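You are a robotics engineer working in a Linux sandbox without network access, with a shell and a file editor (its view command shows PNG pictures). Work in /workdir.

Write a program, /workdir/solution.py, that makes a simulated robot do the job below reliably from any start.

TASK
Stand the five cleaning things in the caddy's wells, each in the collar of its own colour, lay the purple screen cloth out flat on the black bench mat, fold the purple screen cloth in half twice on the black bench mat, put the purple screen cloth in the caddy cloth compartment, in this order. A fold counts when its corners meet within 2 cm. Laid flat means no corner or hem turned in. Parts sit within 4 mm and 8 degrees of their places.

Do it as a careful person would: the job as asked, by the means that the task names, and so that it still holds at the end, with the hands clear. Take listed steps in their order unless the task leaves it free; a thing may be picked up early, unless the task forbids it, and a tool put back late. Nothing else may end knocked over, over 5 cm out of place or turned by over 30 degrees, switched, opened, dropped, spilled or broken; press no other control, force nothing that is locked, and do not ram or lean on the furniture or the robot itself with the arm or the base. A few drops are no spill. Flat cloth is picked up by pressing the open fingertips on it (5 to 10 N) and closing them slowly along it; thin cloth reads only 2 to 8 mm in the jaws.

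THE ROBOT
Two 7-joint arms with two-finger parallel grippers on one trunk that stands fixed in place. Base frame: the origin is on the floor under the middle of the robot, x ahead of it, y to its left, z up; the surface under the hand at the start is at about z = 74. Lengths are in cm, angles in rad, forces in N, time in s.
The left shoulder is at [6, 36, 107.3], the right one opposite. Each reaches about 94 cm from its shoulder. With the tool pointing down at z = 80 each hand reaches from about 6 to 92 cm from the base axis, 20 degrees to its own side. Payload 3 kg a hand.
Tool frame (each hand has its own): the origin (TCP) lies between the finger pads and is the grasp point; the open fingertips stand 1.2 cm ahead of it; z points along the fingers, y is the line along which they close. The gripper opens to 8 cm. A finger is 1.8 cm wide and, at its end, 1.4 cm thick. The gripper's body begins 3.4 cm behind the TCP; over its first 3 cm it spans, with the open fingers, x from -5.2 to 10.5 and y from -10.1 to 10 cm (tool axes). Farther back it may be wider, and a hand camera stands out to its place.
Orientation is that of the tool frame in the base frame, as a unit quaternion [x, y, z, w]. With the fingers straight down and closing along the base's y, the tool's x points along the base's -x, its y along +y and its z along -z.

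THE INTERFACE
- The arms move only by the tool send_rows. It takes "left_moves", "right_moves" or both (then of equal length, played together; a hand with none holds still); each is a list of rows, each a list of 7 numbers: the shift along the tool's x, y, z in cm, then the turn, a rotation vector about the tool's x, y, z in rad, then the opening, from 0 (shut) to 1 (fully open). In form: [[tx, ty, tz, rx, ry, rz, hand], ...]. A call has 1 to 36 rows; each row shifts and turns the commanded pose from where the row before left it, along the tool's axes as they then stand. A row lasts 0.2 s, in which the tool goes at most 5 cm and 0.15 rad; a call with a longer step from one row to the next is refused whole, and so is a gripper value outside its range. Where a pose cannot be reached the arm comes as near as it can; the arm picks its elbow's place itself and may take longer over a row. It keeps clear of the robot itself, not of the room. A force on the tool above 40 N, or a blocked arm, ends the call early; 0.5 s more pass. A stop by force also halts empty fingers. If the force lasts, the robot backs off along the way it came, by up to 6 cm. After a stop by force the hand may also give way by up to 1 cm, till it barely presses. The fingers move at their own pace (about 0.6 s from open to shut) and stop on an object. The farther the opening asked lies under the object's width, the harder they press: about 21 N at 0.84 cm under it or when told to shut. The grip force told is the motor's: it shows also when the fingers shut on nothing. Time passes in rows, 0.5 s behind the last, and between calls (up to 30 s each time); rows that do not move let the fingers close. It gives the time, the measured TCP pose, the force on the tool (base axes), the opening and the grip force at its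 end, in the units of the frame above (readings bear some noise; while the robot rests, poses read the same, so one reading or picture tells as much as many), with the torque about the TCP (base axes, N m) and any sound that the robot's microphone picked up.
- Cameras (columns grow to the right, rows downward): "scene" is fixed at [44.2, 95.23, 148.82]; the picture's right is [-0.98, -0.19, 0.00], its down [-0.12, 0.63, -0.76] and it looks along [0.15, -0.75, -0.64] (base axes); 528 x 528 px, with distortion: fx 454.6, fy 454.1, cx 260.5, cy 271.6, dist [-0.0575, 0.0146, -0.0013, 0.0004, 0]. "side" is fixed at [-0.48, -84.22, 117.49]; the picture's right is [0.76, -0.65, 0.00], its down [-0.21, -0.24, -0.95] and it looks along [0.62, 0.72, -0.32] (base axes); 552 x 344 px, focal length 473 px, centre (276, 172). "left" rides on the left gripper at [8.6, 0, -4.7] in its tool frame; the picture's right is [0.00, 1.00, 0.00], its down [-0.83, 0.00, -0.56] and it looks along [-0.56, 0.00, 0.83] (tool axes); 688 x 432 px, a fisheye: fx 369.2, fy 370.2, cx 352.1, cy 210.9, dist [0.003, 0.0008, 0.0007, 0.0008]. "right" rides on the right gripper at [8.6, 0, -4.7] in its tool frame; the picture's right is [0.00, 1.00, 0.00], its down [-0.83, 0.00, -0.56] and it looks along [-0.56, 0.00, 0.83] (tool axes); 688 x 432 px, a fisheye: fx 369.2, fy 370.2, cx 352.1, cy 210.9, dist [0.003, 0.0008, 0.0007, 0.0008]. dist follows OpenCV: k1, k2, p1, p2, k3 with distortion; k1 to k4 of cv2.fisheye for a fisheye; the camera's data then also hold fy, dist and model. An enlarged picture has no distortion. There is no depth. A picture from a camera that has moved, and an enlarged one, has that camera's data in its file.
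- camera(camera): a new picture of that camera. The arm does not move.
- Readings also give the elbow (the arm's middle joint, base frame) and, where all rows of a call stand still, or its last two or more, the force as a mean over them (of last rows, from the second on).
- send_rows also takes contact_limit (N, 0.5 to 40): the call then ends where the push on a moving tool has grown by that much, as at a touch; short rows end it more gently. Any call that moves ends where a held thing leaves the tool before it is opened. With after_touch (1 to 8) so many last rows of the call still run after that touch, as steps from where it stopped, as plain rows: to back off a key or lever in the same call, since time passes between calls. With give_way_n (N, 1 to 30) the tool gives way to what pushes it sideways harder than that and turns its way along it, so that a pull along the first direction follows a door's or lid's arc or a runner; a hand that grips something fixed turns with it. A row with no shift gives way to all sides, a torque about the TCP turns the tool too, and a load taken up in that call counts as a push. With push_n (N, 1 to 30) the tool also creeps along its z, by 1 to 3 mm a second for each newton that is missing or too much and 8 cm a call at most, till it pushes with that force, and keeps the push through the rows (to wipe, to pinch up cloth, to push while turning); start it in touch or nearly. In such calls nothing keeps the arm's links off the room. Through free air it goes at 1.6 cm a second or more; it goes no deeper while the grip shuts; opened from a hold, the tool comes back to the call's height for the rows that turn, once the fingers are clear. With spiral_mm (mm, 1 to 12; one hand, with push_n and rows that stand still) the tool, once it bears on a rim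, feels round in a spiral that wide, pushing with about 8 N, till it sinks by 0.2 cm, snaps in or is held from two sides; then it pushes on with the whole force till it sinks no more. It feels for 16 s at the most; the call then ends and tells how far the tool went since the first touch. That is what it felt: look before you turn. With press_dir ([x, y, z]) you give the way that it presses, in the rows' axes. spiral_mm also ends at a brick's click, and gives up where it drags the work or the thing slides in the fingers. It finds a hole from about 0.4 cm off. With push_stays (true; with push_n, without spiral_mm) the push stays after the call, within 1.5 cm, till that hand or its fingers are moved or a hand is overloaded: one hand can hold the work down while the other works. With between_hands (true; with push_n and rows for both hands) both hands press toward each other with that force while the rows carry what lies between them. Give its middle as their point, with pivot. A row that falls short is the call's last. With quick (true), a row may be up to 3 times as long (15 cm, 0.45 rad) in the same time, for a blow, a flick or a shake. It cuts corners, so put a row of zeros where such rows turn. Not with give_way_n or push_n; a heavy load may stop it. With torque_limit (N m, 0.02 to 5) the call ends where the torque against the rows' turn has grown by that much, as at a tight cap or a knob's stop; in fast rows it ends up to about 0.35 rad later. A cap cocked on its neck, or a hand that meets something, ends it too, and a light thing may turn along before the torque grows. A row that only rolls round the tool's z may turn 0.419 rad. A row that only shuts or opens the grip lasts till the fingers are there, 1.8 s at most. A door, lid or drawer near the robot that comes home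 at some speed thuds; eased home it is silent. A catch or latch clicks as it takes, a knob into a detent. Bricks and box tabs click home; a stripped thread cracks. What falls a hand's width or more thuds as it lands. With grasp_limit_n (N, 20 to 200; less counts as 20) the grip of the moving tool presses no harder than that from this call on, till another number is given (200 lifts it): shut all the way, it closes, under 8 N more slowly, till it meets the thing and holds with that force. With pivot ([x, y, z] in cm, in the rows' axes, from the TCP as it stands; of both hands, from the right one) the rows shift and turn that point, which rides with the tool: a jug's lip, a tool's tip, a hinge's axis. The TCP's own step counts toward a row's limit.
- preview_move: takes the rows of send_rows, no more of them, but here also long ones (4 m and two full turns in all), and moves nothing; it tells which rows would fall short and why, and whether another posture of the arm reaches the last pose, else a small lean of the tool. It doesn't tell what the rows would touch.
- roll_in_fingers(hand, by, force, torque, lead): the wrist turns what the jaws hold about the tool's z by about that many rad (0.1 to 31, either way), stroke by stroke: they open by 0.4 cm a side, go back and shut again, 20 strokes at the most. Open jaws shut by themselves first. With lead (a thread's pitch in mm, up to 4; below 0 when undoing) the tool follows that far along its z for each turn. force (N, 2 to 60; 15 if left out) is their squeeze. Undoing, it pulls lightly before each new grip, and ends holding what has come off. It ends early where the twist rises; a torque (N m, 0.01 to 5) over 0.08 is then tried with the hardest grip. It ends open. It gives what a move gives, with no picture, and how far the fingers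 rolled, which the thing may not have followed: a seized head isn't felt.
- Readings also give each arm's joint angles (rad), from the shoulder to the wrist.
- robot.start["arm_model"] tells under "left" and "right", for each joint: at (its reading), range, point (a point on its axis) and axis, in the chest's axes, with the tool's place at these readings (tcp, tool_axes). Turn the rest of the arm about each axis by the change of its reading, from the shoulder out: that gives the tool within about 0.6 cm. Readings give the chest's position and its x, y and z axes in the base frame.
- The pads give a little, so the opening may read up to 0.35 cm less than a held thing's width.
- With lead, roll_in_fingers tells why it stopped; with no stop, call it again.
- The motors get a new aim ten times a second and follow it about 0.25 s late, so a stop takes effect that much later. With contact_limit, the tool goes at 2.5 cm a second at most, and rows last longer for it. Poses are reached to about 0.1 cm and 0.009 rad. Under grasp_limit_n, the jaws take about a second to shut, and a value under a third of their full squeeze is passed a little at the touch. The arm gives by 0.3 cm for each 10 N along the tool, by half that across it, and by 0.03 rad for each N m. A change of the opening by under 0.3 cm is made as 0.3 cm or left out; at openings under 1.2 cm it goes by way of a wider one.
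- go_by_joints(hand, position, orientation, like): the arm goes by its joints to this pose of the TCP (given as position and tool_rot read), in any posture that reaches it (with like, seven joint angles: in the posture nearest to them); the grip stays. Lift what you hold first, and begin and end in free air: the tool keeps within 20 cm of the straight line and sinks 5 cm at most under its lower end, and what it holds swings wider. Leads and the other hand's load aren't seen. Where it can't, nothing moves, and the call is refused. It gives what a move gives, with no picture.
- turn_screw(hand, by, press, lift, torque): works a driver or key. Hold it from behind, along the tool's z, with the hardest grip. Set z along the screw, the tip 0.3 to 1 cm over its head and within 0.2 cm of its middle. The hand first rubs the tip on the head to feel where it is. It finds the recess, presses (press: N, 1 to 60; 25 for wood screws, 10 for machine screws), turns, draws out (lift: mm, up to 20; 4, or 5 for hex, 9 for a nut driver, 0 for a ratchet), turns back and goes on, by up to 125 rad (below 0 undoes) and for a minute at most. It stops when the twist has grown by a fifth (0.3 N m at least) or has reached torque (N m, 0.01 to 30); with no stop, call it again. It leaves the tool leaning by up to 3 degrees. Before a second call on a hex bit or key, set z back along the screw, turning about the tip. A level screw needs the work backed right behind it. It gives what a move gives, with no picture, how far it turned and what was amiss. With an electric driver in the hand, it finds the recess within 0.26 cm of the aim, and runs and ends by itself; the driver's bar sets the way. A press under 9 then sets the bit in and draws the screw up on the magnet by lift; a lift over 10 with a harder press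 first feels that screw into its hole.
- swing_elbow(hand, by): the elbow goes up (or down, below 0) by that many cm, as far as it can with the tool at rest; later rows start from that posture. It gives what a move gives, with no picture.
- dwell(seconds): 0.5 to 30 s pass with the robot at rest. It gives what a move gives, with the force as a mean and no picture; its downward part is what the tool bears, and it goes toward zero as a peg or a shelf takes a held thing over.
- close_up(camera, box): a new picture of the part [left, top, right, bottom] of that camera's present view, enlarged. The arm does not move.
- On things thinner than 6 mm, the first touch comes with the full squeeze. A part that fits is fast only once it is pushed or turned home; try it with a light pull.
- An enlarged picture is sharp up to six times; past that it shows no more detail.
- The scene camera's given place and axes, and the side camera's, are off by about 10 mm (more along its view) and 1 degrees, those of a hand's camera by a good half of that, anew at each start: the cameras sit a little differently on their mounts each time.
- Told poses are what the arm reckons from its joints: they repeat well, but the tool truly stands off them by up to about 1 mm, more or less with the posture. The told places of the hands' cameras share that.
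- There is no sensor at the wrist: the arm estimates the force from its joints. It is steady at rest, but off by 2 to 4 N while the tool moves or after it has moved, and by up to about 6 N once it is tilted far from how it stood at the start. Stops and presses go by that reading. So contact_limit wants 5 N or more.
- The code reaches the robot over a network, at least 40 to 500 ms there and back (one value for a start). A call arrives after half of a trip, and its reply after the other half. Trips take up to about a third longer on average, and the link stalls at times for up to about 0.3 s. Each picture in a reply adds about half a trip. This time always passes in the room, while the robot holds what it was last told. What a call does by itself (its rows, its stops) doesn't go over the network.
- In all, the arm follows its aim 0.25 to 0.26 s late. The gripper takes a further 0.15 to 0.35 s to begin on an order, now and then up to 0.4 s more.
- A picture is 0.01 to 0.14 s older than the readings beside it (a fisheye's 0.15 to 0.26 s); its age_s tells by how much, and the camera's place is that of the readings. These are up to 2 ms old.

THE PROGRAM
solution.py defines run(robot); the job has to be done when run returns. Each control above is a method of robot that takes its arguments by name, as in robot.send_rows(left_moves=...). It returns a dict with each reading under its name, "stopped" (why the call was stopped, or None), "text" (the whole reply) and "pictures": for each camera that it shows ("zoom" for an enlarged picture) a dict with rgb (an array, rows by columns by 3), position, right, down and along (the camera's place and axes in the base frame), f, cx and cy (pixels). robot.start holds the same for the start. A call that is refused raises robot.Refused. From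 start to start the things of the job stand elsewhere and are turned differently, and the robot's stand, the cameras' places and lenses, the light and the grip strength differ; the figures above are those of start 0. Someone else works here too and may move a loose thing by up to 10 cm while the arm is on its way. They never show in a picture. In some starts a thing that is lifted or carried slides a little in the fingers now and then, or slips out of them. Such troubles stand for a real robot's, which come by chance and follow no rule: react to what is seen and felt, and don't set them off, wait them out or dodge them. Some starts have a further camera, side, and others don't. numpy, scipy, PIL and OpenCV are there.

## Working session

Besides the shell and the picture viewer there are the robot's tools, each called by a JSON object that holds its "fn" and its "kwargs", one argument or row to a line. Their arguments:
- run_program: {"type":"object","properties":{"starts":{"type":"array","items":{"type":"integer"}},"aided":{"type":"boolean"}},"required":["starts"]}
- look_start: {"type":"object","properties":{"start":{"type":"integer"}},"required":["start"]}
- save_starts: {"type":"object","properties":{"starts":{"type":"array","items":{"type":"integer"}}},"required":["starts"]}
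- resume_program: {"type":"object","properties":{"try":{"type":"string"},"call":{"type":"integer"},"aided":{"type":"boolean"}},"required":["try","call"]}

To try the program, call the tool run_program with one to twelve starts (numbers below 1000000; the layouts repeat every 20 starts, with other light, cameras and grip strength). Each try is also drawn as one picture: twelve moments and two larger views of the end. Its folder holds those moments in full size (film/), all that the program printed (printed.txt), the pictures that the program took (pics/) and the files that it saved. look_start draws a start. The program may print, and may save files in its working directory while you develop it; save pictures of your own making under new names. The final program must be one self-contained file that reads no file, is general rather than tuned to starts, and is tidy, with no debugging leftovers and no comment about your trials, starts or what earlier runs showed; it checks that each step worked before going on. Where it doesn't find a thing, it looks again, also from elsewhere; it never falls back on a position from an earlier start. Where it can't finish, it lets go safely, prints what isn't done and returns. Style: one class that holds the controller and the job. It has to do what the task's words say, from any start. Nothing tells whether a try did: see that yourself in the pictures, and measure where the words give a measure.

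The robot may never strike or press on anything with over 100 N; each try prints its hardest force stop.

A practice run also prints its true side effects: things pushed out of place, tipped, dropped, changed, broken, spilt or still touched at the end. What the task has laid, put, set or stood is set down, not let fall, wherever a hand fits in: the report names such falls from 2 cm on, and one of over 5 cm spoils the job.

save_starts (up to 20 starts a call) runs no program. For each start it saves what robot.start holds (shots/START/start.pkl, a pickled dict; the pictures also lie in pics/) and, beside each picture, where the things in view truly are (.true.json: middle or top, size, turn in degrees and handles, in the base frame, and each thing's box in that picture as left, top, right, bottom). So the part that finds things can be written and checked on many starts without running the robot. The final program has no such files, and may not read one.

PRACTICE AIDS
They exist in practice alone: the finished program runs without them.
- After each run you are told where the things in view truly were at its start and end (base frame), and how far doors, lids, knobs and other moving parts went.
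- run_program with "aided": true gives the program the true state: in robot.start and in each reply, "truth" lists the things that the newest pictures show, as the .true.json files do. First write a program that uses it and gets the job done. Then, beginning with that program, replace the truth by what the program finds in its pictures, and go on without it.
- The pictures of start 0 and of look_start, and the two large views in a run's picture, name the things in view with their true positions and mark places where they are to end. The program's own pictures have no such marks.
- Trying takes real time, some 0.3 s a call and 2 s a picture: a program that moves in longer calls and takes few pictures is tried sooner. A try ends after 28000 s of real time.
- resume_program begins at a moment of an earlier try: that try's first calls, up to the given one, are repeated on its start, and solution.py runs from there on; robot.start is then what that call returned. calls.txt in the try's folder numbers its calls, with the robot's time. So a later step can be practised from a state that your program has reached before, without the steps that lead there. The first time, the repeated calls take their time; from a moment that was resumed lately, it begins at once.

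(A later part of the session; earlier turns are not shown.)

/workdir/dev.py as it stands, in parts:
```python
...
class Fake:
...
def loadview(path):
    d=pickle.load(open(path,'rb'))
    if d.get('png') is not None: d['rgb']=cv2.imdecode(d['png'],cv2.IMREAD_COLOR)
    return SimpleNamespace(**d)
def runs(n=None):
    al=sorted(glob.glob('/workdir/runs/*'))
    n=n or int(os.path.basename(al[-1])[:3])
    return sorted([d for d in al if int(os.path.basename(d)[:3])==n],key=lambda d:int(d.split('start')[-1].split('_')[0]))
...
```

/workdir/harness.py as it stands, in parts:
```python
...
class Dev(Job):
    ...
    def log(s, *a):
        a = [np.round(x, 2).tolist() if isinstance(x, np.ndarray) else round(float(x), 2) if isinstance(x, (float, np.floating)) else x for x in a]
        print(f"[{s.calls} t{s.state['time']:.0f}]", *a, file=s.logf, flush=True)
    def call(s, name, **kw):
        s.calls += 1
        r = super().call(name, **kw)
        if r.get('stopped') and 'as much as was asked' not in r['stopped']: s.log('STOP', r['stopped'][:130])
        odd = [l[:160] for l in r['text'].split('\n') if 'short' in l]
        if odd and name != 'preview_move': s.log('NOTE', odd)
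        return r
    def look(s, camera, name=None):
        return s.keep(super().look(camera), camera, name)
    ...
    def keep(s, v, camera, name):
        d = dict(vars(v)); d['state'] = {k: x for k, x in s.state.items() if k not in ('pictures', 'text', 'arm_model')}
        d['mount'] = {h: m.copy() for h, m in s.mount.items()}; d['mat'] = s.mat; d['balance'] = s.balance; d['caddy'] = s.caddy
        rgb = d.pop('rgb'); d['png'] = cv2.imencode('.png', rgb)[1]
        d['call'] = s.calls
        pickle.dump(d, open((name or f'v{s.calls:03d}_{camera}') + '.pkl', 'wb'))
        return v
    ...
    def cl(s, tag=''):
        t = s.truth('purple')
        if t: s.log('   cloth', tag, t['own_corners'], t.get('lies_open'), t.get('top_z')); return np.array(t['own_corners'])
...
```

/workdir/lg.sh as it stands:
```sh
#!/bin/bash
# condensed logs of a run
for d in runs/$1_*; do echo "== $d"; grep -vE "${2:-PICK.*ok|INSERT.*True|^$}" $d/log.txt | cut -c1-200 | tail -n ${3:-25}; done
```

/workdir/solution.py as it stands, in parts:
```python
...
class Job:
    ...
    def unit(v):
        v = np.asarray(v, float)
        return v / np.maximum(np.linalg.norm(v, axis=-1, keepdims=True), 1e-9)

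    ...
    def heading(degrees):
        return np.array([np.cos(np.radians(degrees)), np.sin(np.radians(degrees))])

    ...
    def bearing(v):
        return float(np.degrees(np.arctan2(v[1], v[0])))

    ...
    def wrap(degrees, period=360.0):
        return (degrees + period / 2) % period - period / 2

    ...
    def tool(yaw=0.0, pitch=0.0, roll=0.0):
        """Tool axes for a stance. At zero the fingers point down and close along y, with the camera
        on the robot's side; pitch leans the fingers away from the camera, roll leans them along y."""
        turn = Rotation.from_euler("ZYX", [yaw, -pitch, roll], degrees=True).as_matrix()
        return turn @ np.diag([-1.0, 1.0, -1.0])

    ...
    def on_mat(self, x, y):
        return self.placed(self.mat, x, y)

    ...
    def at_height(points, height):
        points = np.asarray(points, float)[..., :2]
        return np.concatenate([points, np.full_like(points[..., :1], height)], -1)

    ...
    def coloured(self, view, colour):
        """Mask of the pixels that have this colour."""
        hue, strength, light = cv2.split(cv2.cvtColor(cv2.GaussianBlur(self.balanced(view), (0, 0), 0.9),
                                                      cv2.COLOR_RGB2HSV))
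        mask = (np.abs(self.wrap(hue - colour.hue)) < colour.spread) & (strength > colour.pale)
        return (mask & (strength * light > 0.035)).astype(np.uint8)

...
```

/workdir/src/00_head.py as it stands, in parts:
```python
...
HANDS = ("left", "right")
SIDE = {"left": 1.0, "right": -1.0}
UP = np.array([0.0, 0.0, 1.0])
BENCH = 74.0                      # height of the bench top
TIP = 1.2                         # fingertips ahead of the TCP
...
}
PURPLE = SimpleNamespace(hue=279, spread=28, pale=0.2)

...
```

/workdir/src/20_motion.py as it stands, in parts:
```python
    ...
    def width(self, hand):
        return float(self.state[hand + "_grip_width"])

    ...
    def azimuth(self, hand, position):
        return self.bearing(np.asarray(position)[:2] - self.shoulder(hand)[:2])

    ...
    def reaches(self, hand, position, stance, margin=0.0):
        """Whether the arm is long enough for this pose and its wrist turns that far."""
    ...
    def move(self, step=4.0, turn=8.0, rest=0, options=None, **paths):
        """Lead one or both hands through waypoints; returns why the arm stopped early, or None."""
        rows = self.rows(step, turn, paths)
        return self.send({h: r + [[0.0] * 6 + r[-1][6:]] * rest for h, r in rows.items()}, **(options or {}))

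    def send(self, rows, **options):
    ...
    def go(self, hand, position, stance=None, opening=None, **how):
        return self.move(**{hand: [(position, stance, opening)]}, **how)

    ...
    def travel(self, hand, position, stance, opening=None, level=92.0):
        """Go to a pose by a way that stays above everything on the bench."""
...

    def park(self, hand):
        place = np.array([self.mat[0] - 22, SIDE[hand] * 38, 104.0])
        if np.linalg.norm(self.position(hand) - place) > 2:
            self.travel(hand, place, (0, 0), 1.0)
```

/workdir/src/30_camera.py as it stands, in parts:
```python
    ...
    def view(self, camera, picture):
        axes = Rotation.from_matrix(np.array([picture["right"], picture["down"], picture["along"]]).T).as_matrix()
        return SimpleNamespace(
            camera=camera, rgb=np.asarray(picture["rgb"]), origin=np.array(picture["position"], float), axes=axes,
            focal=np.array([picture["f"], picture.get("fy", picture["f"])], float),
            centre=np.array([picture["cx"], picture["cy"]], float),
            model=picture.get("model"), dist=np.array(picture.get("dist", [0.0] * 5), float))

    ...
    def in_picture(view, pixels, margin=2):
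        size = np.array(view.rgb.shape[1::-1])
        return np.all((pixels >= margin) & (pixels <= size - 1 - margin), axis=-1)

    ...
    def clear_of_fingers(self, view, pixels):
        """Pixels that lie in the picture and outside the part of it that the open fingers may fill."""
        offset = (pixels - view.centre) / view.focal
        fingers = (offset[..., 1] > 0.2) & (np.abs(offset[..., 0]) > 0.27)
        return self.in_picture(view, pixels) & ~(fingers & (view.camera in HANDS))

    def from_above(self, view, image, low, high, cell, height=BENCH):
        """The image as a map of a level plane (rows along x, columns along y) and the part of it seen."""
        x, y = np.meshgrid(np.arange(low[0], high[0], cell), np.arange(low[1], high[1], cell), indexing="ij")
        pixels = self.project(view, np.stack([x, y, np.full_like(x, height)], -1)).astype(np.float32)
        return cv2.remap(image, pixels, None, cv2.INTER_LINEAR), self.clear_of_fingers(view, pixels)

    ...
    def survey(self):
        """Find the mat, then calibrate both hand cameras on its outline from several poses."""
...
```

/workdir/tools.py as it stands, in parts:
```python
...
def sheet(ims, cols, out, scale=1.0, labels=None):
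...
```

```bash
cd /workdir && sed -n 126,136p runs/011_start2/calls.txt | cut -c1-200; cat > t1.py <<'E'
from dev import *
np.set_printoptions(precision=2,suppress=True,linewidth=150)
for f in sorted(glob.glob('runs/011_start2/v*_right.pkl')):
    v=loadview(f); print(f[-14:],np.array(v.state['right_position']),np.array(v.state['right_joint angles']),np.array(v.state['right_elbow']))
print(Fake(2).start['arm_model']['right']['range'])
E
python3 t1.py
```

```text
126 210.2 s camera
127 211.6 s send_rows
128 212.4 s send_rows
129 213.2 s send_rows
130 215.2 s send_rows
131 216.2 s send_rows
132 221.1 s send_rows
133 221.2 s camera
134 223.7 s send_rows
135 225.4 s send_rows
136 226.6 s send_rows
v003_right.pkl [ 51.95 -19.95 108.  ] [ 0.18 -0.04  0.13  2.05  0.08  1.38  0.28] [ 12.7  -33.69 139.21]
v006_right.pkl [ 52.44 -21.38  95.01] [0.13 0.09 0.08 2.27 0.34 1.   0.79] [ 16.79 -33.92 137.99]
v009_right.pkl [ 54.28 -19.3   93.01] [ 0.21  0.29  0.2   2.03 -0.26  1.23 -0.33] [ 22.19 -30.9  135.2 ]
v012_right.pkl [ 52.36 -22.43  91.95] [0.13 0.47 0.1  1.81 0.12 1.62 0.2 ] [ 27.39 -32.4  131.71]
v015_right.pkl [ 58.26 -21.37  97.08] [ 0.17  0.05  0.1   2.34 -0.04  0.57  0.13] [ 15.51 -33.5  138.4 ]
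v023_right.pkl [ 44.35 -40.96  98.02] [-0.02 -0.36 -0.11  2.7  -0.06  0.79 -0.08] [  2.6  -36.78 139.82]
v044_right.pkl [ 52.7  -45.59  88.17] [ 0.18  0.15 -0.39  2.45  0.34  0.61 -2.07] [ 18.6  -37.   137.41]
v047_right.pkl [ 52.51 -44.52  81.53] [ 0.13  0.32 -0.29  2.44  0.52  0.48 -2.19] [ 23.61 -36.1  134.79]
v054_right.pkl [49.74 14.95 82.95] [ 0.91  0.66 -0.04  1.8  -0.17  0.6   1.01] [ 22.1  -15.81 127.3 ]
v093_right.pkl [ 85.51 -32.64  88.14] [ 0.29  0.88 -0.32  1.39  0.37  0.58 -0.15] [ 34.79 -30.11 121.5 ]
v096_right.pkl [ 86.65 -31.42  83.19] [ 0.28  1.   -0.29  1.29  0.37  0.54 -0.13] [ 36.4  -29.79 117.61]
v101_right.pkl [49.63 15.   84.64] [ 1.49  0.72 -0.61  1.9   0.21  0.44  0.86] [ 12.91 -10.58 126.6 ]
v123_right.pkl [ 50.04 -37.82  88.26] [ 1.51 -0.46 -1.7   2.61 -0.95  0.53  0.63] [ 13.31 -51.31 135.2 ]
v126_right.pkl [ 50.78 -37.65  83.88] [ 1.8  -0.5  -2.01  2.56 -1.12  0.46  0.75] [ 17.41 -52.19 133.31]
v133_right.pkl [49.57 10.2  85.3 ] [ 2.85 -1.58 -1.59  1.86 -1.73  1.55  1.57] [ 38.59 -37.01 106.7 ]
[[-2.86234, 2.86234], [-1.72788, 1.72788], [-2.86234, 2.86234], [0.10472, 3.03687], [-2.86234, 2.86234], [-0.57596, 3.12414], [-3.64774, 2.07694]]
```

```bash
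cd /workdir && python3 - <<'E'
p='src/20_motion.py'; s=open(p).read()
a=s.index("    def park")
s=s[:a]+'''    def twisted(self, hand):
        """How far the arm has drifted from holding its elbow straight up."""
        return abs(self.state[hand + "_joint angles"][2])

    def park(self, hand):
        """Take an empty hand up and aside, and set its elbow straight."""
        place = np.array([max(self.mat[0] - 22, 42), SIDE[hand] * 40, 104.0])
        if np.linalg.norm(self.position(hand) - place) > 2:
            self.travel(hand, place, (0, 0), 1.0)
        if self.twisted(hand) > 0.35:
            try:
                self.call("go_by_joints", hand=hand, position=place.tolist(), orientation=[0.0, 1.0, 0.0, 0.0],
                          like=[0.0, -0.35, 0.0, 2.5, 0.0, 1.0, 0.0])
            except self.robot.Refused:
                print(f"the {hand} arm keeps its posture")

'''
open(p,'w').write(s)
p='src/30_camera.py'; s=open(p).read()
s=s.replace('''            model=picture.get("model"), dist''','''            gap=self.state.get(camera + "_grip_width"), model=picture.get("model"), dist''')
s=s.replace('''        """Pixels that lie in the picture and outside the part of it that the open fingers may fill."""
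        offset = (pixels - view.centre) / view.focal
        fingers = (offset[..., 1] > 0.2) & (np.abs(offset[..., 0]) > 0.27)
        return self.in_picture(view, pixels) & ~(fingers & (view.camera in HANDS))
''','''        """Pixels that lie in the picture and outside the part of it that the fingers may fill."""
        across, down = np.moveaxis((pixels - view.centre) / view.focal, -1, 0)
        beyond = np.abs(across) - np.arctan(view.gap / 20) + 0.1
        fingers = (down > 0.34 - 0.0175 * view.gap) & (beyond > 0) & (beyond < 0.55)
        return self.in_picture(view, pixels) & ~fingers
''')
open(p,'w').write(s)
p='src/00_head.py'; s=open(p).read()
s=s.replace("PURPLE = ","CLOTH = 30.0                      # side of the square cloth\nCELL = 0.2                        # of the maps of the cloth\nPURPLE = ")
open(p,'w').write(s)
p='dev.py'; s=open(p).read()
s=s.replace("    return SimpleNamespace(**d)","    d.setdefault('gap',8.0)\n    return SimpleNamespace(**d)")
open(p,'w').write(s)
E
cat > src/60_clothsee.py <<'E'

    # ------------------------------------------------------------------ seeing the cloth

    def cloth_shape(self, views, height=BENCH + 0.1):
        """The cloth's outline on the bench, counter-clockwise and evenly spaced, or None."""
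        low = self.on_mat(-32, -62)
        cloth = clear = False
        for view in views:
            mask, seen = self.from_above(view, self.coloured(view, PURPLE).astype(np.float32), low, low + [64, 130], CELL, height)
            cloth, clear = cloth | (seen & (mask > 0.5)), clear | (seen & (mask <= 0.5))
        mask = ndimage.binary_opening(ndimage.binary_closing(cloth & ~clear, iterations=2))
        contours, _ = cv2.findContours(mask.astype(np.uint8), cv2.RETR_EXTERNAL, cv2.CHAIN_APPROX_NONE)
        contour = max(contours, key=cv2.contourArea, default=None)
        if contour is None or cv2.contourArea(contour) * CELL ** 2 < 6:
            return None
        cells = contour[:, 0, ::-1]
        points = ndimage.gaussian_filter1d(low + cells * CELL, 1.2, axis=0, mode="wrap")
        if cv2.contourArea(points.astype(np.float32), oriented=True) < 0:
            points, cells = points[::-1], cells[::-1]
        sure = ~ndimage.binary_dilation(~(cloth | clear), iterations=3)[tuple(cells.T)]
        run = np.r_[0, np.cumsum(np.linalg.norm(np.diff(points, axis=0), axis=1))]
        even = np.arange(0, run[-1], CELL)
        points = np.column_stack([np.interp(even, run, column) for column in points.T])
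        shape = SimpleNamespace(points=points, sure=np.interp(even, run, sure) > 0.99,
                                area=cv2.contourArea(contour) * CELL ** 2, middle=low + np.argwhere(mask).mean(0) * CELL)
        shape.corners = self.corners(shape)
        return shape

    def corners(self, shape):
        """The outline's pointed places, each with its two edges and how far it is from a flat right angle."""
        points, reach = shape.points, int(2.5 / CELL)
        before, after = points - np.roll(points, reach, 0), np.roll(points, -reach, 0) - points
        turn = np.degrees(np.arctan2(before[:, 0] * after[:, 1] - before[:, 1] * after[:, 0], np.sum(before * after, 1)))
        found = []
        for k in np.flatnonzero((turn == ndimage.maximum_filter1d(turn, 2 * reach, mode="wrap")) & (turn > 35)):
            arcs = [(k + way * np.arange(int(0.7 / CELL), int(4.5 / CELL))) % len(points) for way in (1, -1)]
            if not shape.sure[np.r_[k, arcs[0][:12], arcs[1][:12]]].all():
                continue
            middles = np.array([points[arc].mean(0) for arc in arcs])
            edges = np.array([np.linalg.svd(points[arc] - middle)[2][0] for arc, middle in zip(arcs, middles)])
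            edges *= np.sign(np.sum(edges * (middles - points[k]), 1))[:, None]
            normals = edges[:, ::-1] * [-1, 1]
            angle = np.degrees(np.arccos(np.clip(edges[0] @ edges[1], -1, 1)))
            if not 15 < angle < 150:
                continue
            tip = np.linalg.solve(normals, np.sum(normals * middles, 1))
            waviness = max(np.std((points[arc] - middle) @ normal) for arc, middle, normal in zip(arcs, middles, normals))
            blunt = np.linalg.norm(points - tip, axis=1).min()
            found.append(SimpleNamespace(tip=tip if blunt < 0.6 else points[k], edges=edges, inward=self.unit(edges.sum(0)),
                                         angle=angle, index=k, flaw=abs(angle - 88) / 20 + waviness / 0.15 + blunt / 0.6))
        return found
E
cat > src/70_cloth.py <<'E'

    # ------------------------------------------------------------------ handling the cloth

    def lean_for(self, hand, position, yaw):
        """The stance at this yaw that leans least and still reaches the position, or None."""
        away = self.heading(self.azimuth(hand, position) - yaw)
        stances = [(yaw, lean * away[0], lean * away[1]) for lean in (0, 6, 12, 18)]
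        return next((stance for stance in stances if self.reaches(hand, position, stance, 0.7)), None)

    def overlook(self, hand, point, height=38.0):
        """A picture of the bench around a point, taken from nearly straight above it."""
        for pitch in (-25, -15, -5, 5, 15):
            stance = (0, pitch)
            sight = self.heading(pitch + 27)
            position = self.at_height(point, BENCH) + height * np.array([-sight[1], 0, sight[0]]) - self.tool(*stance) @ [8.6, 0, -4.7]
            if self.reaches(hand, position, stance, 1.0):
                break
        self.travel(hand, position, stance, 0.1)
        return self.look(hand)

    def pinch(self, hand, point, stance, gap=4.0):
        """Press the open fingertips on the cloth and close them; returns whether they hold some."""
        self.move(**{hand: [(self.at_height(point, BENCH + 6), stance, gap / 8)]})
        self.go(hand, self.at_height(point, BENCH + TIP + 0.6), step=1.0, options={"contact_limit": 8})
        closing = [[0.0] * 6 + [opening] for opening in np.r_[gap, gap, np.arange(gap, 0, -0.4), 0, 0] / 8]
        self.send({hand: closing}, push_n=7)
        self.go(hand, self.position(hand) + 1.5 * UP, opening=0.0, step=0.75)
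        return self.width(hand) > 0.08

    def release(self, gap=4.0, **hands):
        pass
E
cat >> harness.py <<'E'
    def shape_log(s, tag, sh):
        s.log(tag, 'area', round(sh.area), [(np.round(c.tip, 1).tolist(), round(c.angle), round(float(c.flaw), 1)) for c in sh.corners if c.flaw < 3.5]); s.cl()
E
cat > exp1.py <<'E'
def take_corner(j, hand, c, along=None, inset=2.6):
    p = c.tip + inset * c.inward if along is None else along(c)
    yaw = j.wrap(j.bearing(c.inward) + 90, 180)
    st = j.lean_for(hand, j.at_height(p, 75), yaw)
    j.travel(hand, j.at_height(p, 90), st, 0.5)
    ok = j.pinch(hand, p, st); j.log('pinch', hand, p, st, ok, j.width(hand))
    return ok
def run(robot):
    j = Dev(robot)
    try:
        j.survey(); j.log(j.mat)
        cx = j.mat[0] - 6; cy = np.clip(0, j.mat[1] - 8, j.mat[1] + 1)
        j.park('left')
        sh = j.cloth_shape([j.overlook('right', j.on_mat(-3, -41), 34)], 77); j.shape_log('heap', sh)
        j.travel('right', j.at_height(sh.middle, 90), (0, 0), 0.75)
        j.go('right', j.at_height(sh.middle, 77.5), step=1.0, options={'contact_limit': 6})
        j.move(right=[(None, None, 0)], rest=3); j.log('heap grab', j.position('right'), j.width('right'))
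        j.move(right=[(j.at_height(sh.middle, 118),), ([cx, cy - 20, 118],)], rest=2); j.look('left', 'a0')
        j.move(step=2.5, right=[([cx, cy - 20, 104],), ([cx - 4, cy + 4, 80],), ([cx - 6, cy + 14, 78],)], rest=1)
        j.move(right=[(None, None, 0.8)], rest=3)
        j.go('right', j.at_height(j.position('right'), 95))
        v = j.overlook('right', [cx, cy - 4]); j.keep(v, 'right', 'a1'); sh = j.cloth_shape([v]); j.shape_log('kite1', sh)
        c = min(sh.corners, key=lambda c: c.tip[1] + 2 * c.flaw)
        take_corner(j, 'right', c)
        p = j.position('right')
        j.move(step=3, right=[([cx - 3, p[1] + 10, 100], (0, 0)), ([cx - 3, cy + 8, 121],)], rest=3)
        j.move(step=2.5, right=[([cx - 3, cy + 8, 114],), ([cx - 3, cy - 24, 81],), ([cx - 3, cy - 33, 77.5],)], rest=1)
        v = j.overlook('left', [cx - 3, cy - 2]); j.keep(v, 'left', 'a2'); sh = j.cloth_shape([v]); j.shape_log('kite2', sh)
        c = max(sh.corners, key=lambda c: c.tip[1] - 2 * c.flaw); j.log('length', np.linalg.norm(c.tip - j.position('right')[:2]))
        take_corner(j, 'left', c, lambda c: c.tip + 6 * c.edges[0] + 1.6 * c.edges[1])
        d = np.linalg.norm(j.position('left') - j.position('right')); j.log('apart', d)
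        x0 = cx + 6
        j.move(step=3, left=[([x0, cy + d / 2 - 1.5, 103], (0, 0))], right=[([x0, cy - d / 2 + 1.5, 103], (0, 0))], rest=1)
        r = j.go('left', j.position('left') + [0, 9, 0], step=0.25, options={'contact_limit': 5}); j.st('stretched'); j.cl()
        j.look('side' if 'side' in robot.start['pictures'] else 'scene', 'a3')
        yl, yr = j.position('left')[1] - 0.5, j.position('right')[1]
        j.move(step=2.5, left=[([x0, yl, 97],), ([x0 - 18, yl, 79],), ([x0 - 23, yl, 77],)], right=[([x0, yr, 97],), ([x0 - 18, yr, 79],), ([x0 - 23, yr, 77],)], rest=1)
        j.move(left=[(None, None, 0.6)], rest=3); j.go('left', j.at_height(j.position('left'), 95))
        v = j.overlook('left', [cx - 5, cy + 4]); j.keep(v, 'left', 'a4'); sh = j.cloth_shape([v]); j.shape_log('tri', sh)
    except Exception as e:
        import traceback; j.log(traceback.format_exc())
    j.log('END')
E
python3 dev.py exp1.py; python3 -m py_compile solution.py
```

```text
(no output)
```

{"fn": "run_program", "kwargs": {
  "starts": [1,6,7,13],
  "aided": true
}}

```text
start 1: the program ran to its end; ended at 107 s after 50 calls; force stops 0; side effects: sc cloth is still touched; picture: runs/012_start1/film.png
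truly, at the start (base frame, cm): blue screen spray middle [52.9, -37.1, 79.5], turned 47.0 degrees; red screen brush middle [52.3, 38.4, 78.5], turned -95.0 degrees; green polish jar middle [54.9, 53.0, 76.9], turned -134.0 degrees; yellow swab tube middle [50.2, -42.6, 78.0], turned 51.0 degrees; orange dust blower middle [78.0, -52.9, 79.2], turned 18.0 degrees; purple screen cloth middle [65.9, -50.5, 76.0], its own corners [[61.2, -40.0, 76.0], [65.8, -48.4, 74.1], [73.6, -52.0, 74.1], [67.4, -43.0, 74.5]], 21% lying open; black bench mat top [71.5, -4.0, 74.0], turned -90.0 degrees; caddy cloth compartment top [67.6, 38.5, 74.5], turned 90.0 degrees; screen care caddy middle [70.2, 38.5, 75.5], turned -90.0 degrees
truly, at the end (base frame, cm): blue screen spray middle [52.9, -37.1, 79.5], turned 48.0 degrees; red screen brush middle [52.3, 38.4, 78.5], turned -95.0 degrees; green polish jar middle [54.9, 53.0, 76.9], turned -134.0 degrees; yellow swab tube middle [50.2, -42.6, 78.0], turned 51.0 degrees; orange dust blower middle [78.0, -52.9, 79.2], turned 18.0 degrees; purple screen cloth middle [51.6, 1.3, 74.5], its own corners [[58.4, 3.8, 74.1], [48.4, -17.6, 75.3], [69.0, 0.0, 74.2], [49.8, 22.2, 75.2]], 62% lying open; black bench mat top [71.5, -4.0, 74.0], turned -90.0 degrees; caddy cloth compartment top [67.6, 38.5, 74.5], turned 90.0 degrees; white support pin middle [51.9, -16.7, 45.4], turned 90.0 degrees; white support pin middle [51.9, -21.3, 45.4], turned 90.0 degrees; white support pin middle [51.9, -12.1, 45.4], turned 90.0 degrees; white support pin middle [51.9, -25.9, 45.4], turned 90.0 degrees; white support pin middle [51.9, -7.5, 45.4], turned 90.0 degrees; short light strip middle [68.9, -23.4, 45.6], turned -180.0 degrees; black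 end rail middle [68.7, -28.2, 44.6], turned -90.0 degrees; backlight pan middle [68.5, -4.0, 45.3], turned -90.0 degrees

start 6: the program ran to its end; ended at 124 s after 50 calls; force stops 0; side effects: sc cloth is still touched; picture: runs/012_start6/film.png
truly, at the start (base frame, cm): blue screen spray middle [41.9, -36.0, 79.5], turned -177.0 degrees; red screen brush middle [41.7, 42.8, 78.5], turned -81.0 degrees; green polish jar middle [38.6, 28.2, 76.9], turned -177.0 degrees; yellow swab tube middle [40.5, -48.4, 78.0], turned 146.0 degrees; orange dust blower middle [89.0, -40.8, 79.2], turned -153.0 degrees; purple screen cloth middle [59.6, -49.7, 75.7], its own corners [[55.7, -39.7, 76.6], [58.5, -48.1, 74.1], [64.8, -50.8, 74.1], [61.3, -42.2, 74.4]], 22% lying open; black bench mat top [61.5, -4.0, 74.0], turned -90.0 degrees; caddy cloth compartment top [57.6, 38.5, 74.5], turned 90.0 degrees; screen care caddy middle [60.2, 38.5, 75.5], turned -90.0 degrees
truly, at the end (base frame, cm): blue screen spray middle [41.9, -36.0, 79.5], turned -177.0 degrees; red screen brush middle [41.7, 42.8, 78.5], turned -81.0 degrees; green polish jar middle [38.6, 28.2, 76.9], turned -177.0 degrees; yellow swab tube middle [40.5, -48.4, 78.0], turned 146.0 degrees; orange dust blower middle [89.0, -40.8, 79.2], turned -153.0 degrees; purple screen cloth middle [41.7, -0.4, 74.4], its own corners [[46.7, 2.9, 74.1], [38.7, -18.9, 74.1], [59.4, -0.5, 75.6], [40.4, 20.9, 74.1]], 65% lying open; black bench mat top [61.5, -4.0, 74.0], turned -90.0 degrees; caddy cloth compartment top [57.6, 38.5, 74.5], turned 90.0 degrees; white support pin middle [41.9, -16.7, 45.4], turned 90.0 degrees; white support pin middle [41.9, -21.3, 45.4],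 turned 90.0 degrees; white support pin middle [41.9, -12.1, 45.4], turned 90.0 degrees; white support pin middle [41.9, -25.9, 45.4], turned 90.0 degrees; white support pin middle [41.9, -7.5, 45.4], turned 90.0 degrees; short light strip middle [58.9, -23.4, 45.6], turned -180.0 degrees; black end rail middle [58.7, -28.2, 44.6], turned -90.0 degrees; backlight pan middle [58.5, -4.0, 45.3], turned -90.0 degrees

start 7: the program ran to its end; ended at 117 s after 50 calls; force stops 0; side effects: sc cloth is still touched; picture: runs/012_start7/film.png
truly, at the start (base frame, cm): blue screen spray middle [49.1, -35.5, 79.5], turned 11.0 degrees; red screen brush middle [47.2, 45.0, 78.5], turned -73.0 degrees; green polish jar middle [45.9, 50.3, 76.9], turned 178.0 degrees; yellow swab tube middle [73.3, -47.1, 78.0], turned -119.0 degrees; orange dust blower middle [85.0, -34.5, 79.2], turned -141.0 degrees; purple screen cloth middle [60.2, -44.7, 76.0], its own corners [[55.2, -34.9, 76.9], [61.2, -42.7, 74.1], [67.1, -46.8, 74.1], [60.3, -38.4, 76.3]], 19% lying open; black bench mat top [66.4, 1.0, 74.0], turned -90.0 degrees; caddy cloth compartment top [62.6, 43.5, 74.5], turned 90.0 degrees; screen care caddy middle [65.2, 43.5, 75.5], turned -90.0 degrees
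truly, at the end (base frame, cm): blue screen spray middle [49.1, -35.5, 79.5], turned 11.0 degrees; red screen brush middle [47.2, 45.0, 78.5], turned -73.0 degrees; green polish jar middle [45.9, 50.3, 76.9], turned 178.0 degrees; yellow swab tube middle [73.3, -47.1, 78.0], turned -119.0 degrees; orange dust blower middle [85.0, -34.5, 79.2], turned -141.0 degrees; purple screen cloth middle [47.9, 2.4, 74.6], its own corners [[62.3, -1.5, 74.1], [43.6, -15.3, 75.0], [59.5, 7.1, 75.1], [45.9, 23.4, 74.1]], 50% lying open; black bench mat top [66.4, 1.0, 74.0], turned -90.0 degrees; caddy cloth compartment top [62.6, 43.5, 74.5], turned 90.0 degrees; white support pin middle [46.9, -16.3, 45.4], turned 90.0 degrees; white support pin middle [46.9, -11.7, 45.4], turned 90.0 degrees; white support pin middle [46.9, -20.9, 45.4], turned 90.0 degrees; white support pin middle [46.9, -7.1, 45.4], turned 90.0 degrees; white support pin middle [46.9, -2.5, 45.4], turned 90.0 degrees; short light strip middle [63.9, -18.4, 45.6], turned -180.0 degrees; black end rail middle [63.7, -23.2, 44.6], turned -90.0 degrees; black end rail middle [63.7, -27.8, 44.6], turned -90.0 degrees

start 13: the program ran to its end; ended at 112 s after 50 calls; force stops 0; side effects: sc brush on the floor; sc cloth is still touched; picture: runs/012_start13/film.png
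truly, at the start (base frame, cm): blue screen spray middle [52.1, -57.9, 79.5], turned 126.0 degrees; red screen brush middle [46.4, 24.9, 78.5], turned -70.0 degrees; green polish jar middle [45.4, 40.0, 76.9], turned -111.0 degrees; yellow swab tube middle [47.2, -51.8, 78.0], turned -130.0 degrees; orange dust blower middle [88.9, -42.6, 79.2], turned 137.0 degrees; purple screen cloth middle [68.0, -51.6, 75.6], its own corners [[60.5, -41.6, 76.2], [65.9, -48.8, 74.1], [73.8, -53.1, 74.1], [68.6, -43.6, 74.1]], 26% lying open; black bench mat top [66.5, -9.0, 74.0], turned -90.0 degrees; caddy cloth compartment top [62.6, 33.5, 74.5], turned 90.0 degrees; screen care caddy middle [65.2, 33.5, 75.5], turned -90.0 degrees; caddy leaflet middle [89.7, 44.0, 87.3], turned -90.0 degrees
truly, at the end (base frame, cm): blue screen spray middle [52.1, -57.9, 79.5], turned 126.0 degrees; red screen brush middle [22.0, 25.2, 1.0], turned 93.0 degrees; green polish jar middle [45.4, 40.0, 76.9], turned -111.0 degrees; yellow swab tube middle [47.2, -51.8, 78.0], turned -130.0 degrees; orange dust blower middle [88.9, -42.6, 79.2], turned 137.0 degrees; purple screen cloth middle [46.5, -5.4, 74.3], its own corners [[52.1, -2.3, 74.1], [43.4, -24.3, 75.1], [64.5, -5.0, 75.3], [44.4, 15.1, 74.1]], 65% lying open; black bench mat top [66.5, -9.0, 74.0], turned -90.0 degrees; caddy cloth compartment top [62.6, 33.5, 74.5], turned 90.0 degrees; white support pin middle [46.9, -21.7, 45.4], turned 90.0 degrees; white support pin middle [46.9, -26.3, 45.4], turned 90.0 degrees; white support pin middle [46.9, -17.1, 45.4], turned 90.0 degrees; white support pin middle [46.9, -30.9, 45.4], turned 90.0 degrees; white support pin middle [46.9, -12.5, 45.4], turned 90.0 degrees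; short light strip middle [63.9, -28.4, 45.6], turned -180.0 degrees; black end rail middle [63.7, -33.2, 44.6], turned -90.0 degrees; black end rail middle [63.7, -37.8, 44.6], turned -90.0 degrees
```

```bash
cd /workdir && ./lg.sh 012; cat > sv.py <<'E'
from dev import *
n=int(sys.argv[1]); names=sys.argv[2].split(','); sc=float(sys.argv[3]) if len(sys.argv)>3 else 0.5
from tools import sheet
ims=[];lab=[]
for d in runs(n):
    if len(sys.argv)>4 and d.split('start')[-1] not in sys.argv[4].split(','): continue
    for k in names:
        f=glob.glob(f'{d}/{k}*.pkl')
        im=loadview(sorted(f)[0]).rgb if f else np.zeros((432,688,3),np.uint8)
        if im.shape[0]>432: im=cv2.resize(im,None,fx=432/im.shape[0],fy=432/im.shape[0],interpolation=cv2.INTER_AREA)
        ims.append(im); lab.append(d.split('start')[-1]+' '+k)
sheet(ims,len(names) if len(names)>1 else 3,'v/a.png',sc,lab)
E
python3 sv.py 12 a1,a2,a3,a4 0.55
```

```text
== runs/012_start1
[15 t13] [71.4, -4.01, 0.09]
[18 t18] heap area 181 [([74.0, -55.1], 110, 2.1), ([69.7, -43.1], 98, 2.7), ([60.7, -41.8], 100, 1.8)]
[18 t18]    cloth  [[61.2, -40.0, 76.0], [65.8, -48.4, 74.1], [73.6, -52.0, 74.1], [67.4, -43.0, 74.5]] 0.21 79.7
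[21 t32] heap grab [66.14, -50.64, 77.48] 0.32
[28 t48] kite1 area 363 [([54.2, -13.8], 99, 1.3), ([70.4, -3.6], 93, 1.2), ([65.0, 13.2], 111, 2.2), ([56.9, 12.7], 133, 3.3)]
[28 t48]    cloth  [[63.7, -7.2, 74.1], [54.2, -13.5, 74.1], [68.5, -4.8, 74.1], [61.4, 9.4, 74.0]] 0.36 78.5
[33 t58] pinch right [54.72, -11.3] (-12.000474897717936, np.float64(0.0), np.float64(0.0)) True 0.21
[37 t72] kite2 area 375 [([68.2, -32.4], 78, 2.0), ([73.1, -19.1], 67, 2.9), ([66.4, -3.8], 124, 3.1), ([59.5, 0.8], 89, 1.3), ([55.3, -5.9], 131, 3.4)]
[37 t72]    cloth  [[55.6, -10.1, 74.1], [62.6, -36.6, 75.8], [72.7, -19.1, 74.1], [59.9, 0.2, 75.5]] 0.38 78.9
[37 t72] length 36.87
[42 t86] pinch left [58.05, -5.22] (16.008327990714335, np.float64(0.0), np.float64(-0.0)) True 0.18
[42 t86] apart 31.11
[44 t97] stretched l [71.18, 19.29, 103.07] 0.18 [0.4, -4.2, -0.5] r [71.23, -16.76, 103.01] 0.21 [0.3, 4.6, 0.5]
[44 t97]    cloth  [[65.7, 4.4, 87.5], [71.2, -17.4, 101.3], [73.5, 0.9, 83.7], [73.4, 21.7, 98.0]] 0.41 103.0
[50 t107] tri area 586 [([49.8, -18.3], 67, 2.1), ([69.3, 0.0], 86, 1.2), ([49.6, 22.9], 94, 0.9)]
[50 t107]    cloth  [[58.4, 3.8, 74.1], [48.4, -17.6, 75.3], [69.0, 0.0, 74.2], [49.8, 22.2, 75.2]] 0.62 76.8
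[50 t107] END
== runs/012_start13
[15 t14] [66.49, -8.95, 0.0]
[18 t20] heap area 205 [([69.9, -61.0], 123, 2.4), ([76.8, -56.0], 116, 2.3), ([74.1, -43.9], 101, 1.8), ([65.8, -43.0], 115, 3.1), ([61.2, -43.3], 95, 1.1)]
[18 t20]    cloth  [[60.5, -41.6, 76.2], [65.9, -48.8, 74.1], [73.8, -53.1, 74.1], [68.6, -43.6, 74.1]] 0.26 78.6
[21 t31] heap grab [68.87, -51.4, 77.6] 0.27
[28 t48] kite1 area 419 [([45.6, -11.5], 119, 2.2), ([55.3, -19.2], 98, 1.6), ([64.2, -11.0], 112, 3.1), ([54.9, 13.6], 98, 1.3)]
[28 t48]    cloth  [[51.5, -10.3, 74.1], [55.3, -18.7, 75.1], [64.1, -9.2, 76.6], [55.0, 13.3, 74.1]] 0.41 78.9
[33 t60] pinch right [55.01, -16.6] (7.107678298651535, np.float64(0.0), np.float64(0.0)) True 0.21
[37 t74] kite2 area 586 [([63.1, -39.1], 72, 2.3), ([57.4, -1.8], 101, 1.6)]
[37 t74]    cloth  [[55.6, -21.6, 74.1], [57.4, -41.7, 75.8], [59.2, -20.0, 74.1], [57.3, -2.1, 74.1]] 0.59 77.6
[37 t74] length 39.28
[42 t91] pinch left [53.93, -6.6] (-0.4361781217771181, np.float64(0.0), np.float64(-0.0)) True 0.21
[42 t91] apart 34.65
[44 t101] stretched l [66.52, 15.57, 103.21] 0.21 [-1.2, -3.8, 2.9] r [66.46, -23.57, 102.98] 0.21 [-0.4, 3.3, -0.9]
[44 t101]    cloth  [[59.3, -2.3, 88.4], [66.4, -24.2, 101.1], [71.9, -4.3, 84.2], [69.6, 17.1, 99.5]] 0.46 102.9
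[50 t112] tri area 620 [([38.6, -15.9], 98, 1.9), ([43.8, -25.6], 76, 2.3), ([65.0, -5.2], 89, 0.8), ([44.8, 15.4], 96, 2.6)]
[50 t112]    cloth  [[52.1, -2.3, 74.1], [43.4, -24.3, 75.1], [64.5, -5.0, 75.3], [44.4, 15.1, 74.1]] 0.65 76.9
[50 t112] END
== runs/012_start6
[15 t16] [61.58, -3.96, -0.02]
[18 t22] heap area 181 [([60.8, -58.6], 112, 2.4), ([67.8, -53.0], 115, 2.4), ([66.4, -43.6], 100, 2.5), ([55.2, -41.4], 118, 3.1)]
[18 t22]    cloth  [[55.7, -39.7, 76.6], [58.5, -48.1, 74.1], [64.8, -50.8, 74.1], [61.3, -42.2, 74.4]] 0.22 79.1
[21 t36] heap grab [60.3, -49.44, 77.52] 0.26
[28 t54] kite1 area 393 [([39.9, -7.3], 101, 2.0), ([50.3, -14.2], 96, 2.9), ([60.9, -2.2], 112, 1.9), ([56.1, 17.2], 82, 1.8), ([45.7, 11.9], 139, 3.1)]
[28 t54]    cloth  [[55.0, -5.1, 74.1], [49.6, -13.8, 74.1], [54.8, 0.1, 75.5], [49.9, 14.8, 74.1]] 0.38 78.2
[33 t70] pinch right [49.79, -11.61] (10.749876339828802, np.float64(0.0), np.float64(0.0)) True 0.22
[37 t84] kite2 area 504 [([61.7, -26.9], 144, 3.1), ([50.3, 2.0], 97, 1.3)]
[37 t84]    cloth  [[53.4, -12.2, 74.1], [52.5, -36.8, 74.6], [54.0, -23.7, 74.3], [50.2, 1.7, 74.1]] 0.51 77.7
[37 t84] length 38.01
[42 t102] pinch left [47.47, -3.32] (5.32489710609093, np.float64(0.0), np.float64(-0.0)) True 0.22
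[42 t102] apart 33.04
[44 t113] stretched l [61.52, 20.95, 103.08] 0.33 [0.5, -4.2, 0.9] r [61.63, -17.86, 103.02] 0.22 [-0.6, 5.6, -0.1]
[44 t113]    cloth  [[56.7, 3.0, 88.1], [61.8, -18.9, 100.1], [68.0, 0.1, 84.9], [64.6, 23.0, 99.4]] 0.44 103.2
[50 t124] tri area 632 [([33.9, -10.2], 91, 1.6), ([60.4, -0.7], 89, 1.0), ([40.6, 21.4], 90, 1.5)]
[50 t124]    cloth  [[46.7, 2.9, 74.1], [38.7, -18.9, 74.1], [59.4, -0.5, 75.6], [40.4, 20.9, 74.1]] 0.65 77.1
[50 t124] END
== runs/012_start7
[15 t15] [66.52, 0.93, -0.09]
[18 t21] heap area 158 [([60.7, -54.6], 122, 3.2), ([63.5, -54.0], 119, 2.9), ([66.7, -46.6], 134, 3.4), ([55.7, -35.5], 97, 1.9)]
[18 t21]    cloth  [[55.2, -34.9, 76.9], [61.2, -42.7, 74.1], [67.1, -46.8, 74.1], [60.3, -38.4, 76.3]] 0.19 80.9
[21 t36] heap grab [60.25, -44.76, 77.6] 0.27
[28 t53] kite1 area 402 [([45.0, -4.4], 85, 0.7), ([61.3, -9.7], 105, 1.4), ([68.6, 7.0], 104, 1.1), ([52.7, 17.6], 116, 3.3)]
[28 t53]    cloth  [[57.9, -6.7, 74.5], [61.2, -9.6, 74.1], [57.7, 2.7, 74.1], [55.4, 6.8, 74.1]] 0.39 78.6
[33 t65] pinch right [60.24, -7.33] (23.601320824315508, np.float64(0.0), np.float64(0.0)) True 0.22
[37 t79] kite2 area 397 [([65.9, -7.9], 124, 2.8), ([54.3, 4.0], 92, 0.8), ([49.1, -0.9], 126, 2.5)]
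[37 t79]    cloth  [[49.6, -13.2, 74.5], [57.4, -33.6, 75.6], [64.1, -7.8, 74.6], [54.2, 3.8, 74.1]] 0.42 78.0
[37 t79] length 37.26
[42 t96] pinch left [50.76, -1.07] (-4.1312767680870905, np.float64(0.0), np.float64(-0.0)) True 0.24
[42 t96] apart 32.72
[44 t106] stretched l [66.45, 21.51, 103.01] 0.24 [0.8, -5.2, 0.6] r [66.52, -14.8, 102.99] 0.22 [-0.7, 0.7, 0.1]
[44 t106]    cloth  [[66.7, 2.2, 81.6], [66.6, -15.3, 101.0], [69.9, 7.4, 88.0], [69.2, 22.7, 98.5]] 0.25 102.8
[50 t117] tri area 477 [([44.4, -16.0], 65, 3.3), ([62.5, -1.6], 88, 0.7), ([59.5, 7.1], 114, 2.9), ([45.9, 23.8], 87, 1.2), ([40.2, 19.5], 117, 2.6)]
[50 t117]    cloth  [[62.3, -1.5, 74.1], [43.6, -15.3, 75.0], [59.5, 7.1, 75.1], [45.9, 23.4, 74.1]] 0.5 76.9
[50 t117] END
```

View /workdir/v/a.png

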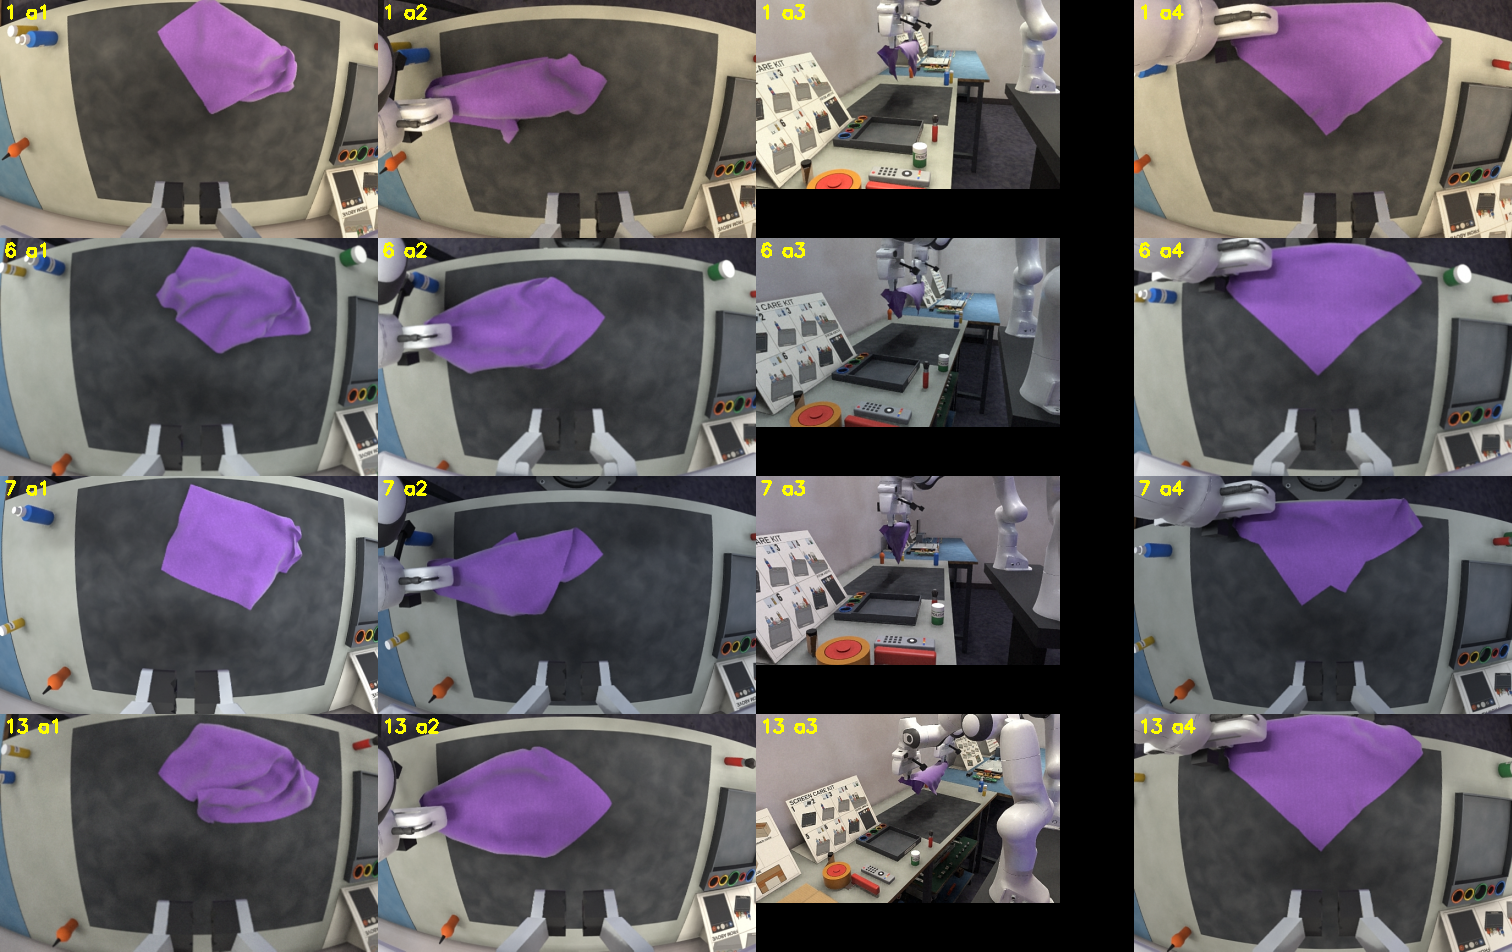

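```bash
cd /workdir && cat > exp1.py <<'E'
def take(j, hand, p, closing, near_yaw, gap=4.0):
    yaw = near_yaw + j.wrap(closing + 90 - near_yaw, 180)
    st = j.lean_for(hand, j.at_height(p, 75), yaw)
    j.travel(hand, j.at_height(p, 90), st, 0.5)
    ok = j.pinch(hand, p, st, gap); j.log('pinch', hand, p, np.array(st), ok, j.width(hand))
    return ok
def both(j, pts, yaws=None, **kw):
    """pts: list of (x, yl, yr, z)"""
    paths = {}
    for k, h in enumerate(HANDS):
        paths[h] = []
        for x, yl, yr, z in pts:
            p = np.array([x, (yl, yr)[k], z]); yaw = j.stance(h)[0] if yaws is None else yaws[k]
            paths[h].append((p, j.lean_for(h, p, yaw) or (yaw, 0)))
    return j.move(**paths, **kw)
def spread(j):
        cx = min(j.mat[0] - 3.5, 66.3); cy = np.clip(0, j.mat[1] - 8, j.mat[1] - 1)
        j.park('left')
        sh = j.cloth_shape([j.overlook('right', j.on_mat(-3, -41), 34)], 77)
        j.travel('right', j.at_height(sh.middle, 90), (0, 0), 0.75)
        j.go('right', j.at_height(sh.middle, 77.5), step=1.0, options={'contact_limit': 6})
        j.move(right=[(None, None, 0)], rest=3)
        j.move(right=[(j.at_height(sh.middle, 118),), ([cx, cy - 20, 118],)], rest=2)
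        j.move(step=2.5, right=[([cx, cy - 20, 104],), ([cx, cy + 2, 80],), ([cx, cy + 8, 78],)], rest=1)
        j.move(right=[(None, None, 0.8)], rest=3)
        j.go('right', j.at_height(j.position('right'), 95))
        v = j.overlook('right', [cx, cy - 8]); sh = j.cloth_shape([v])
        c = min(sh.corners, key=lambda c: c.tip[1] + 2 * c.flaw)
        take(j, 'right', c.tip + 2.6 * c.inward, j.bearing(c.inward), 0)
        p = j.position('right')
        j.move(step=3, right=[([cx - 3, p[1] + 10, 100], (0, 0)), ([cx - 3, cy + 8, 121],)], rest=3)
        j.move(step=2.5, right=[([cx - 3, cy + 8, 114],), ([cx - 3, cy - 24, 81],), ([cx - 3, cy - 33, 77.5],)], rest=1)
        v = j.overlook('left', [cx - 3, cy - 2]); sh = j.cloth_shape([v])
        c = max(sh.corners, key=lambda c: c.tip[1] - 2 * c.flaw); j.log('length', np.linalg.norm(c.tip - j.position('right')[:2]))
        take(j, 'left', c.tip + 6 * c.edges[0] + 1.6 * c.edges[1], j.bearing(c.inward), 0)
        d = np.linalg.norm(j.position('left') - j.position('right'))
        x0 = cx + 9; m = cy - 3
        both(j, [(x0, m + d / 2 - 1.5, m - d / 2 + 1.5, 103)], (0, 0), step=3, rest=1)
        j.go('left', j.position('left') + [0, 9, 0], step=0.25, options={'contact_limit': 5})
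        yl, yr = j.position('left')[1] - 0.5, j.position('right')[1]; j.log('diag', yl - yr)
        both(j, [(x0, yl, yr, 97), (x0 - 17, yl, yr, 80), (x0 - 20, yl, yr, 78)], step=2.5, rest=1)
        j.move(left=[(None, None, 0.6)], rest=3); j.go('left', j.at_height(j.position('left'), 95))
        v = j.overlook('left', [cx + 2, cy + 2]); j.keep(v, 'left', 'a4'); sh = j.cloth_shape([v]); j.shape_log('tri', sh)
        A = j.position('right')[:2]
        c = max([c for c in sh.corners if np.linalg.norm(c.tip - A) < 33], key=lambda c: c.tip[0] - 2 * c.flaw)
        take(j, 'left', c.tip + 2.6 * c.inward, j.bearing(c.inward), -90)
        d = np.linalg.norm(j.position('left') - j.position('right')); j.log('apart', d)
        x0 = cx - 17
        both(j, [(x0 + 8, cy + d / 2 - 1.5, cy - d / 2 + 1.5, 100), (x0, cy + d / 2 - 1.5, cy - d / 2 + 1.5, 110)], (-45, 45), step=3, rest=1)
        j.go('left', j.position('left') + [0, 7, 0], step=0.25, options={'contact_limit': 5}); j.st('hem'); j.cl()
        j.look('scene', 'a5')
        w = (j.position('left')[1] - j.position('right')[1] - 0.6) / 2; yl, yr = cy + w, cy - w
        both(j, [(x0, yl, yr, 105), (x0 + 4, yl, yr, 100), (cx + 10, yl, yr, 78), (cx + 13.1, yl, yr, 76)], step=2.0, rest=1)
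        j.move(left=[(None, None, 0.5)], right=[(None, None, 0.5)], rest=3)
        j.move(**{h: [(j.at_height(j.position(h), 92),)] for h in HANDS}); j.park('right')
        v = j.overlook('left', [cx, cy], 44); j.keep(v, 'left', 'a6'); sh = j.cloth_shape([v]); j.shape_log('flat', sh)
        return sh
def fold1(j, sh, mode):
        cs = sorted(sh.corners, key=lambda c: c.flaw)[:4]; cs.sort(key=lambda c: c.tip[0])
        near = sorted(cs[:2], key=lambda c: -c.tip[1]); far = sorted(cs[2:], key=lambda c: -c.tip[1])
        j.park('left'); a = {}; b = {}
        for h, f, n in zip(HANDS, far, near):
            u = j.unit(n.tip - f.tip); w = j.unit((far[0].tip + far[1].tip) / 2 - f.tip)
            ins = (1.9, 1.9) if mode == 0 else (1.6, 1.2)
            take(j, h, f.tip + ins[0] * u + ins[1] * w, j.bearing(u + w) if mode == 0 else j.bearing(u), -SIDE[h] * 70)
            a[h] = j.position(h); b[h] = j.at_height(n.tip - ins[0] * u + ins[1] * w, 76.2)
        paths = {h: [(a[h] + (b[h] - a[h]) * (1 - np.cos(t)) / 2 + UP * 9 * np.sin(t), (j.stance(h)[0], 0, 0)) for t in np.linspace(0.5, np.pi, 10)] for h in HANDS}
        j.move(step=2, rest=1, **paths)
        j.look('left', 'a7'); j.cl('held')
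        j.move(left=[(None, None, 0.5)], right=[(None, None, 0.5)], rest=3)
        j.move(**{h: [(j.at_height(j.position(h), 92),)] for h in HANDS}); j.park('right')
        v = j.overlook('left', (near[0].tip + near[1].tip) / 2 + [7, 0], 34); j.keep(v, 'left', 'a8'); sh = j.cloth_shape([v]); j.shape_log('fold1', sh)
def run(robot):
    import os
    k = int(os.getcwd().split('start')[-1])
    j = Dev(robot)
    try:
        j.survey(); j.log(j.mat)
        sh = spread(j)
        fold1(j, sh, k % 2)
    except Exception as e:
        import traceback; j.log(traceback.format_exc())
    j.log('END')
E
python3 dev.py exp1.py; python3 -m py_compile solution.py
```

```text
(no output)
```

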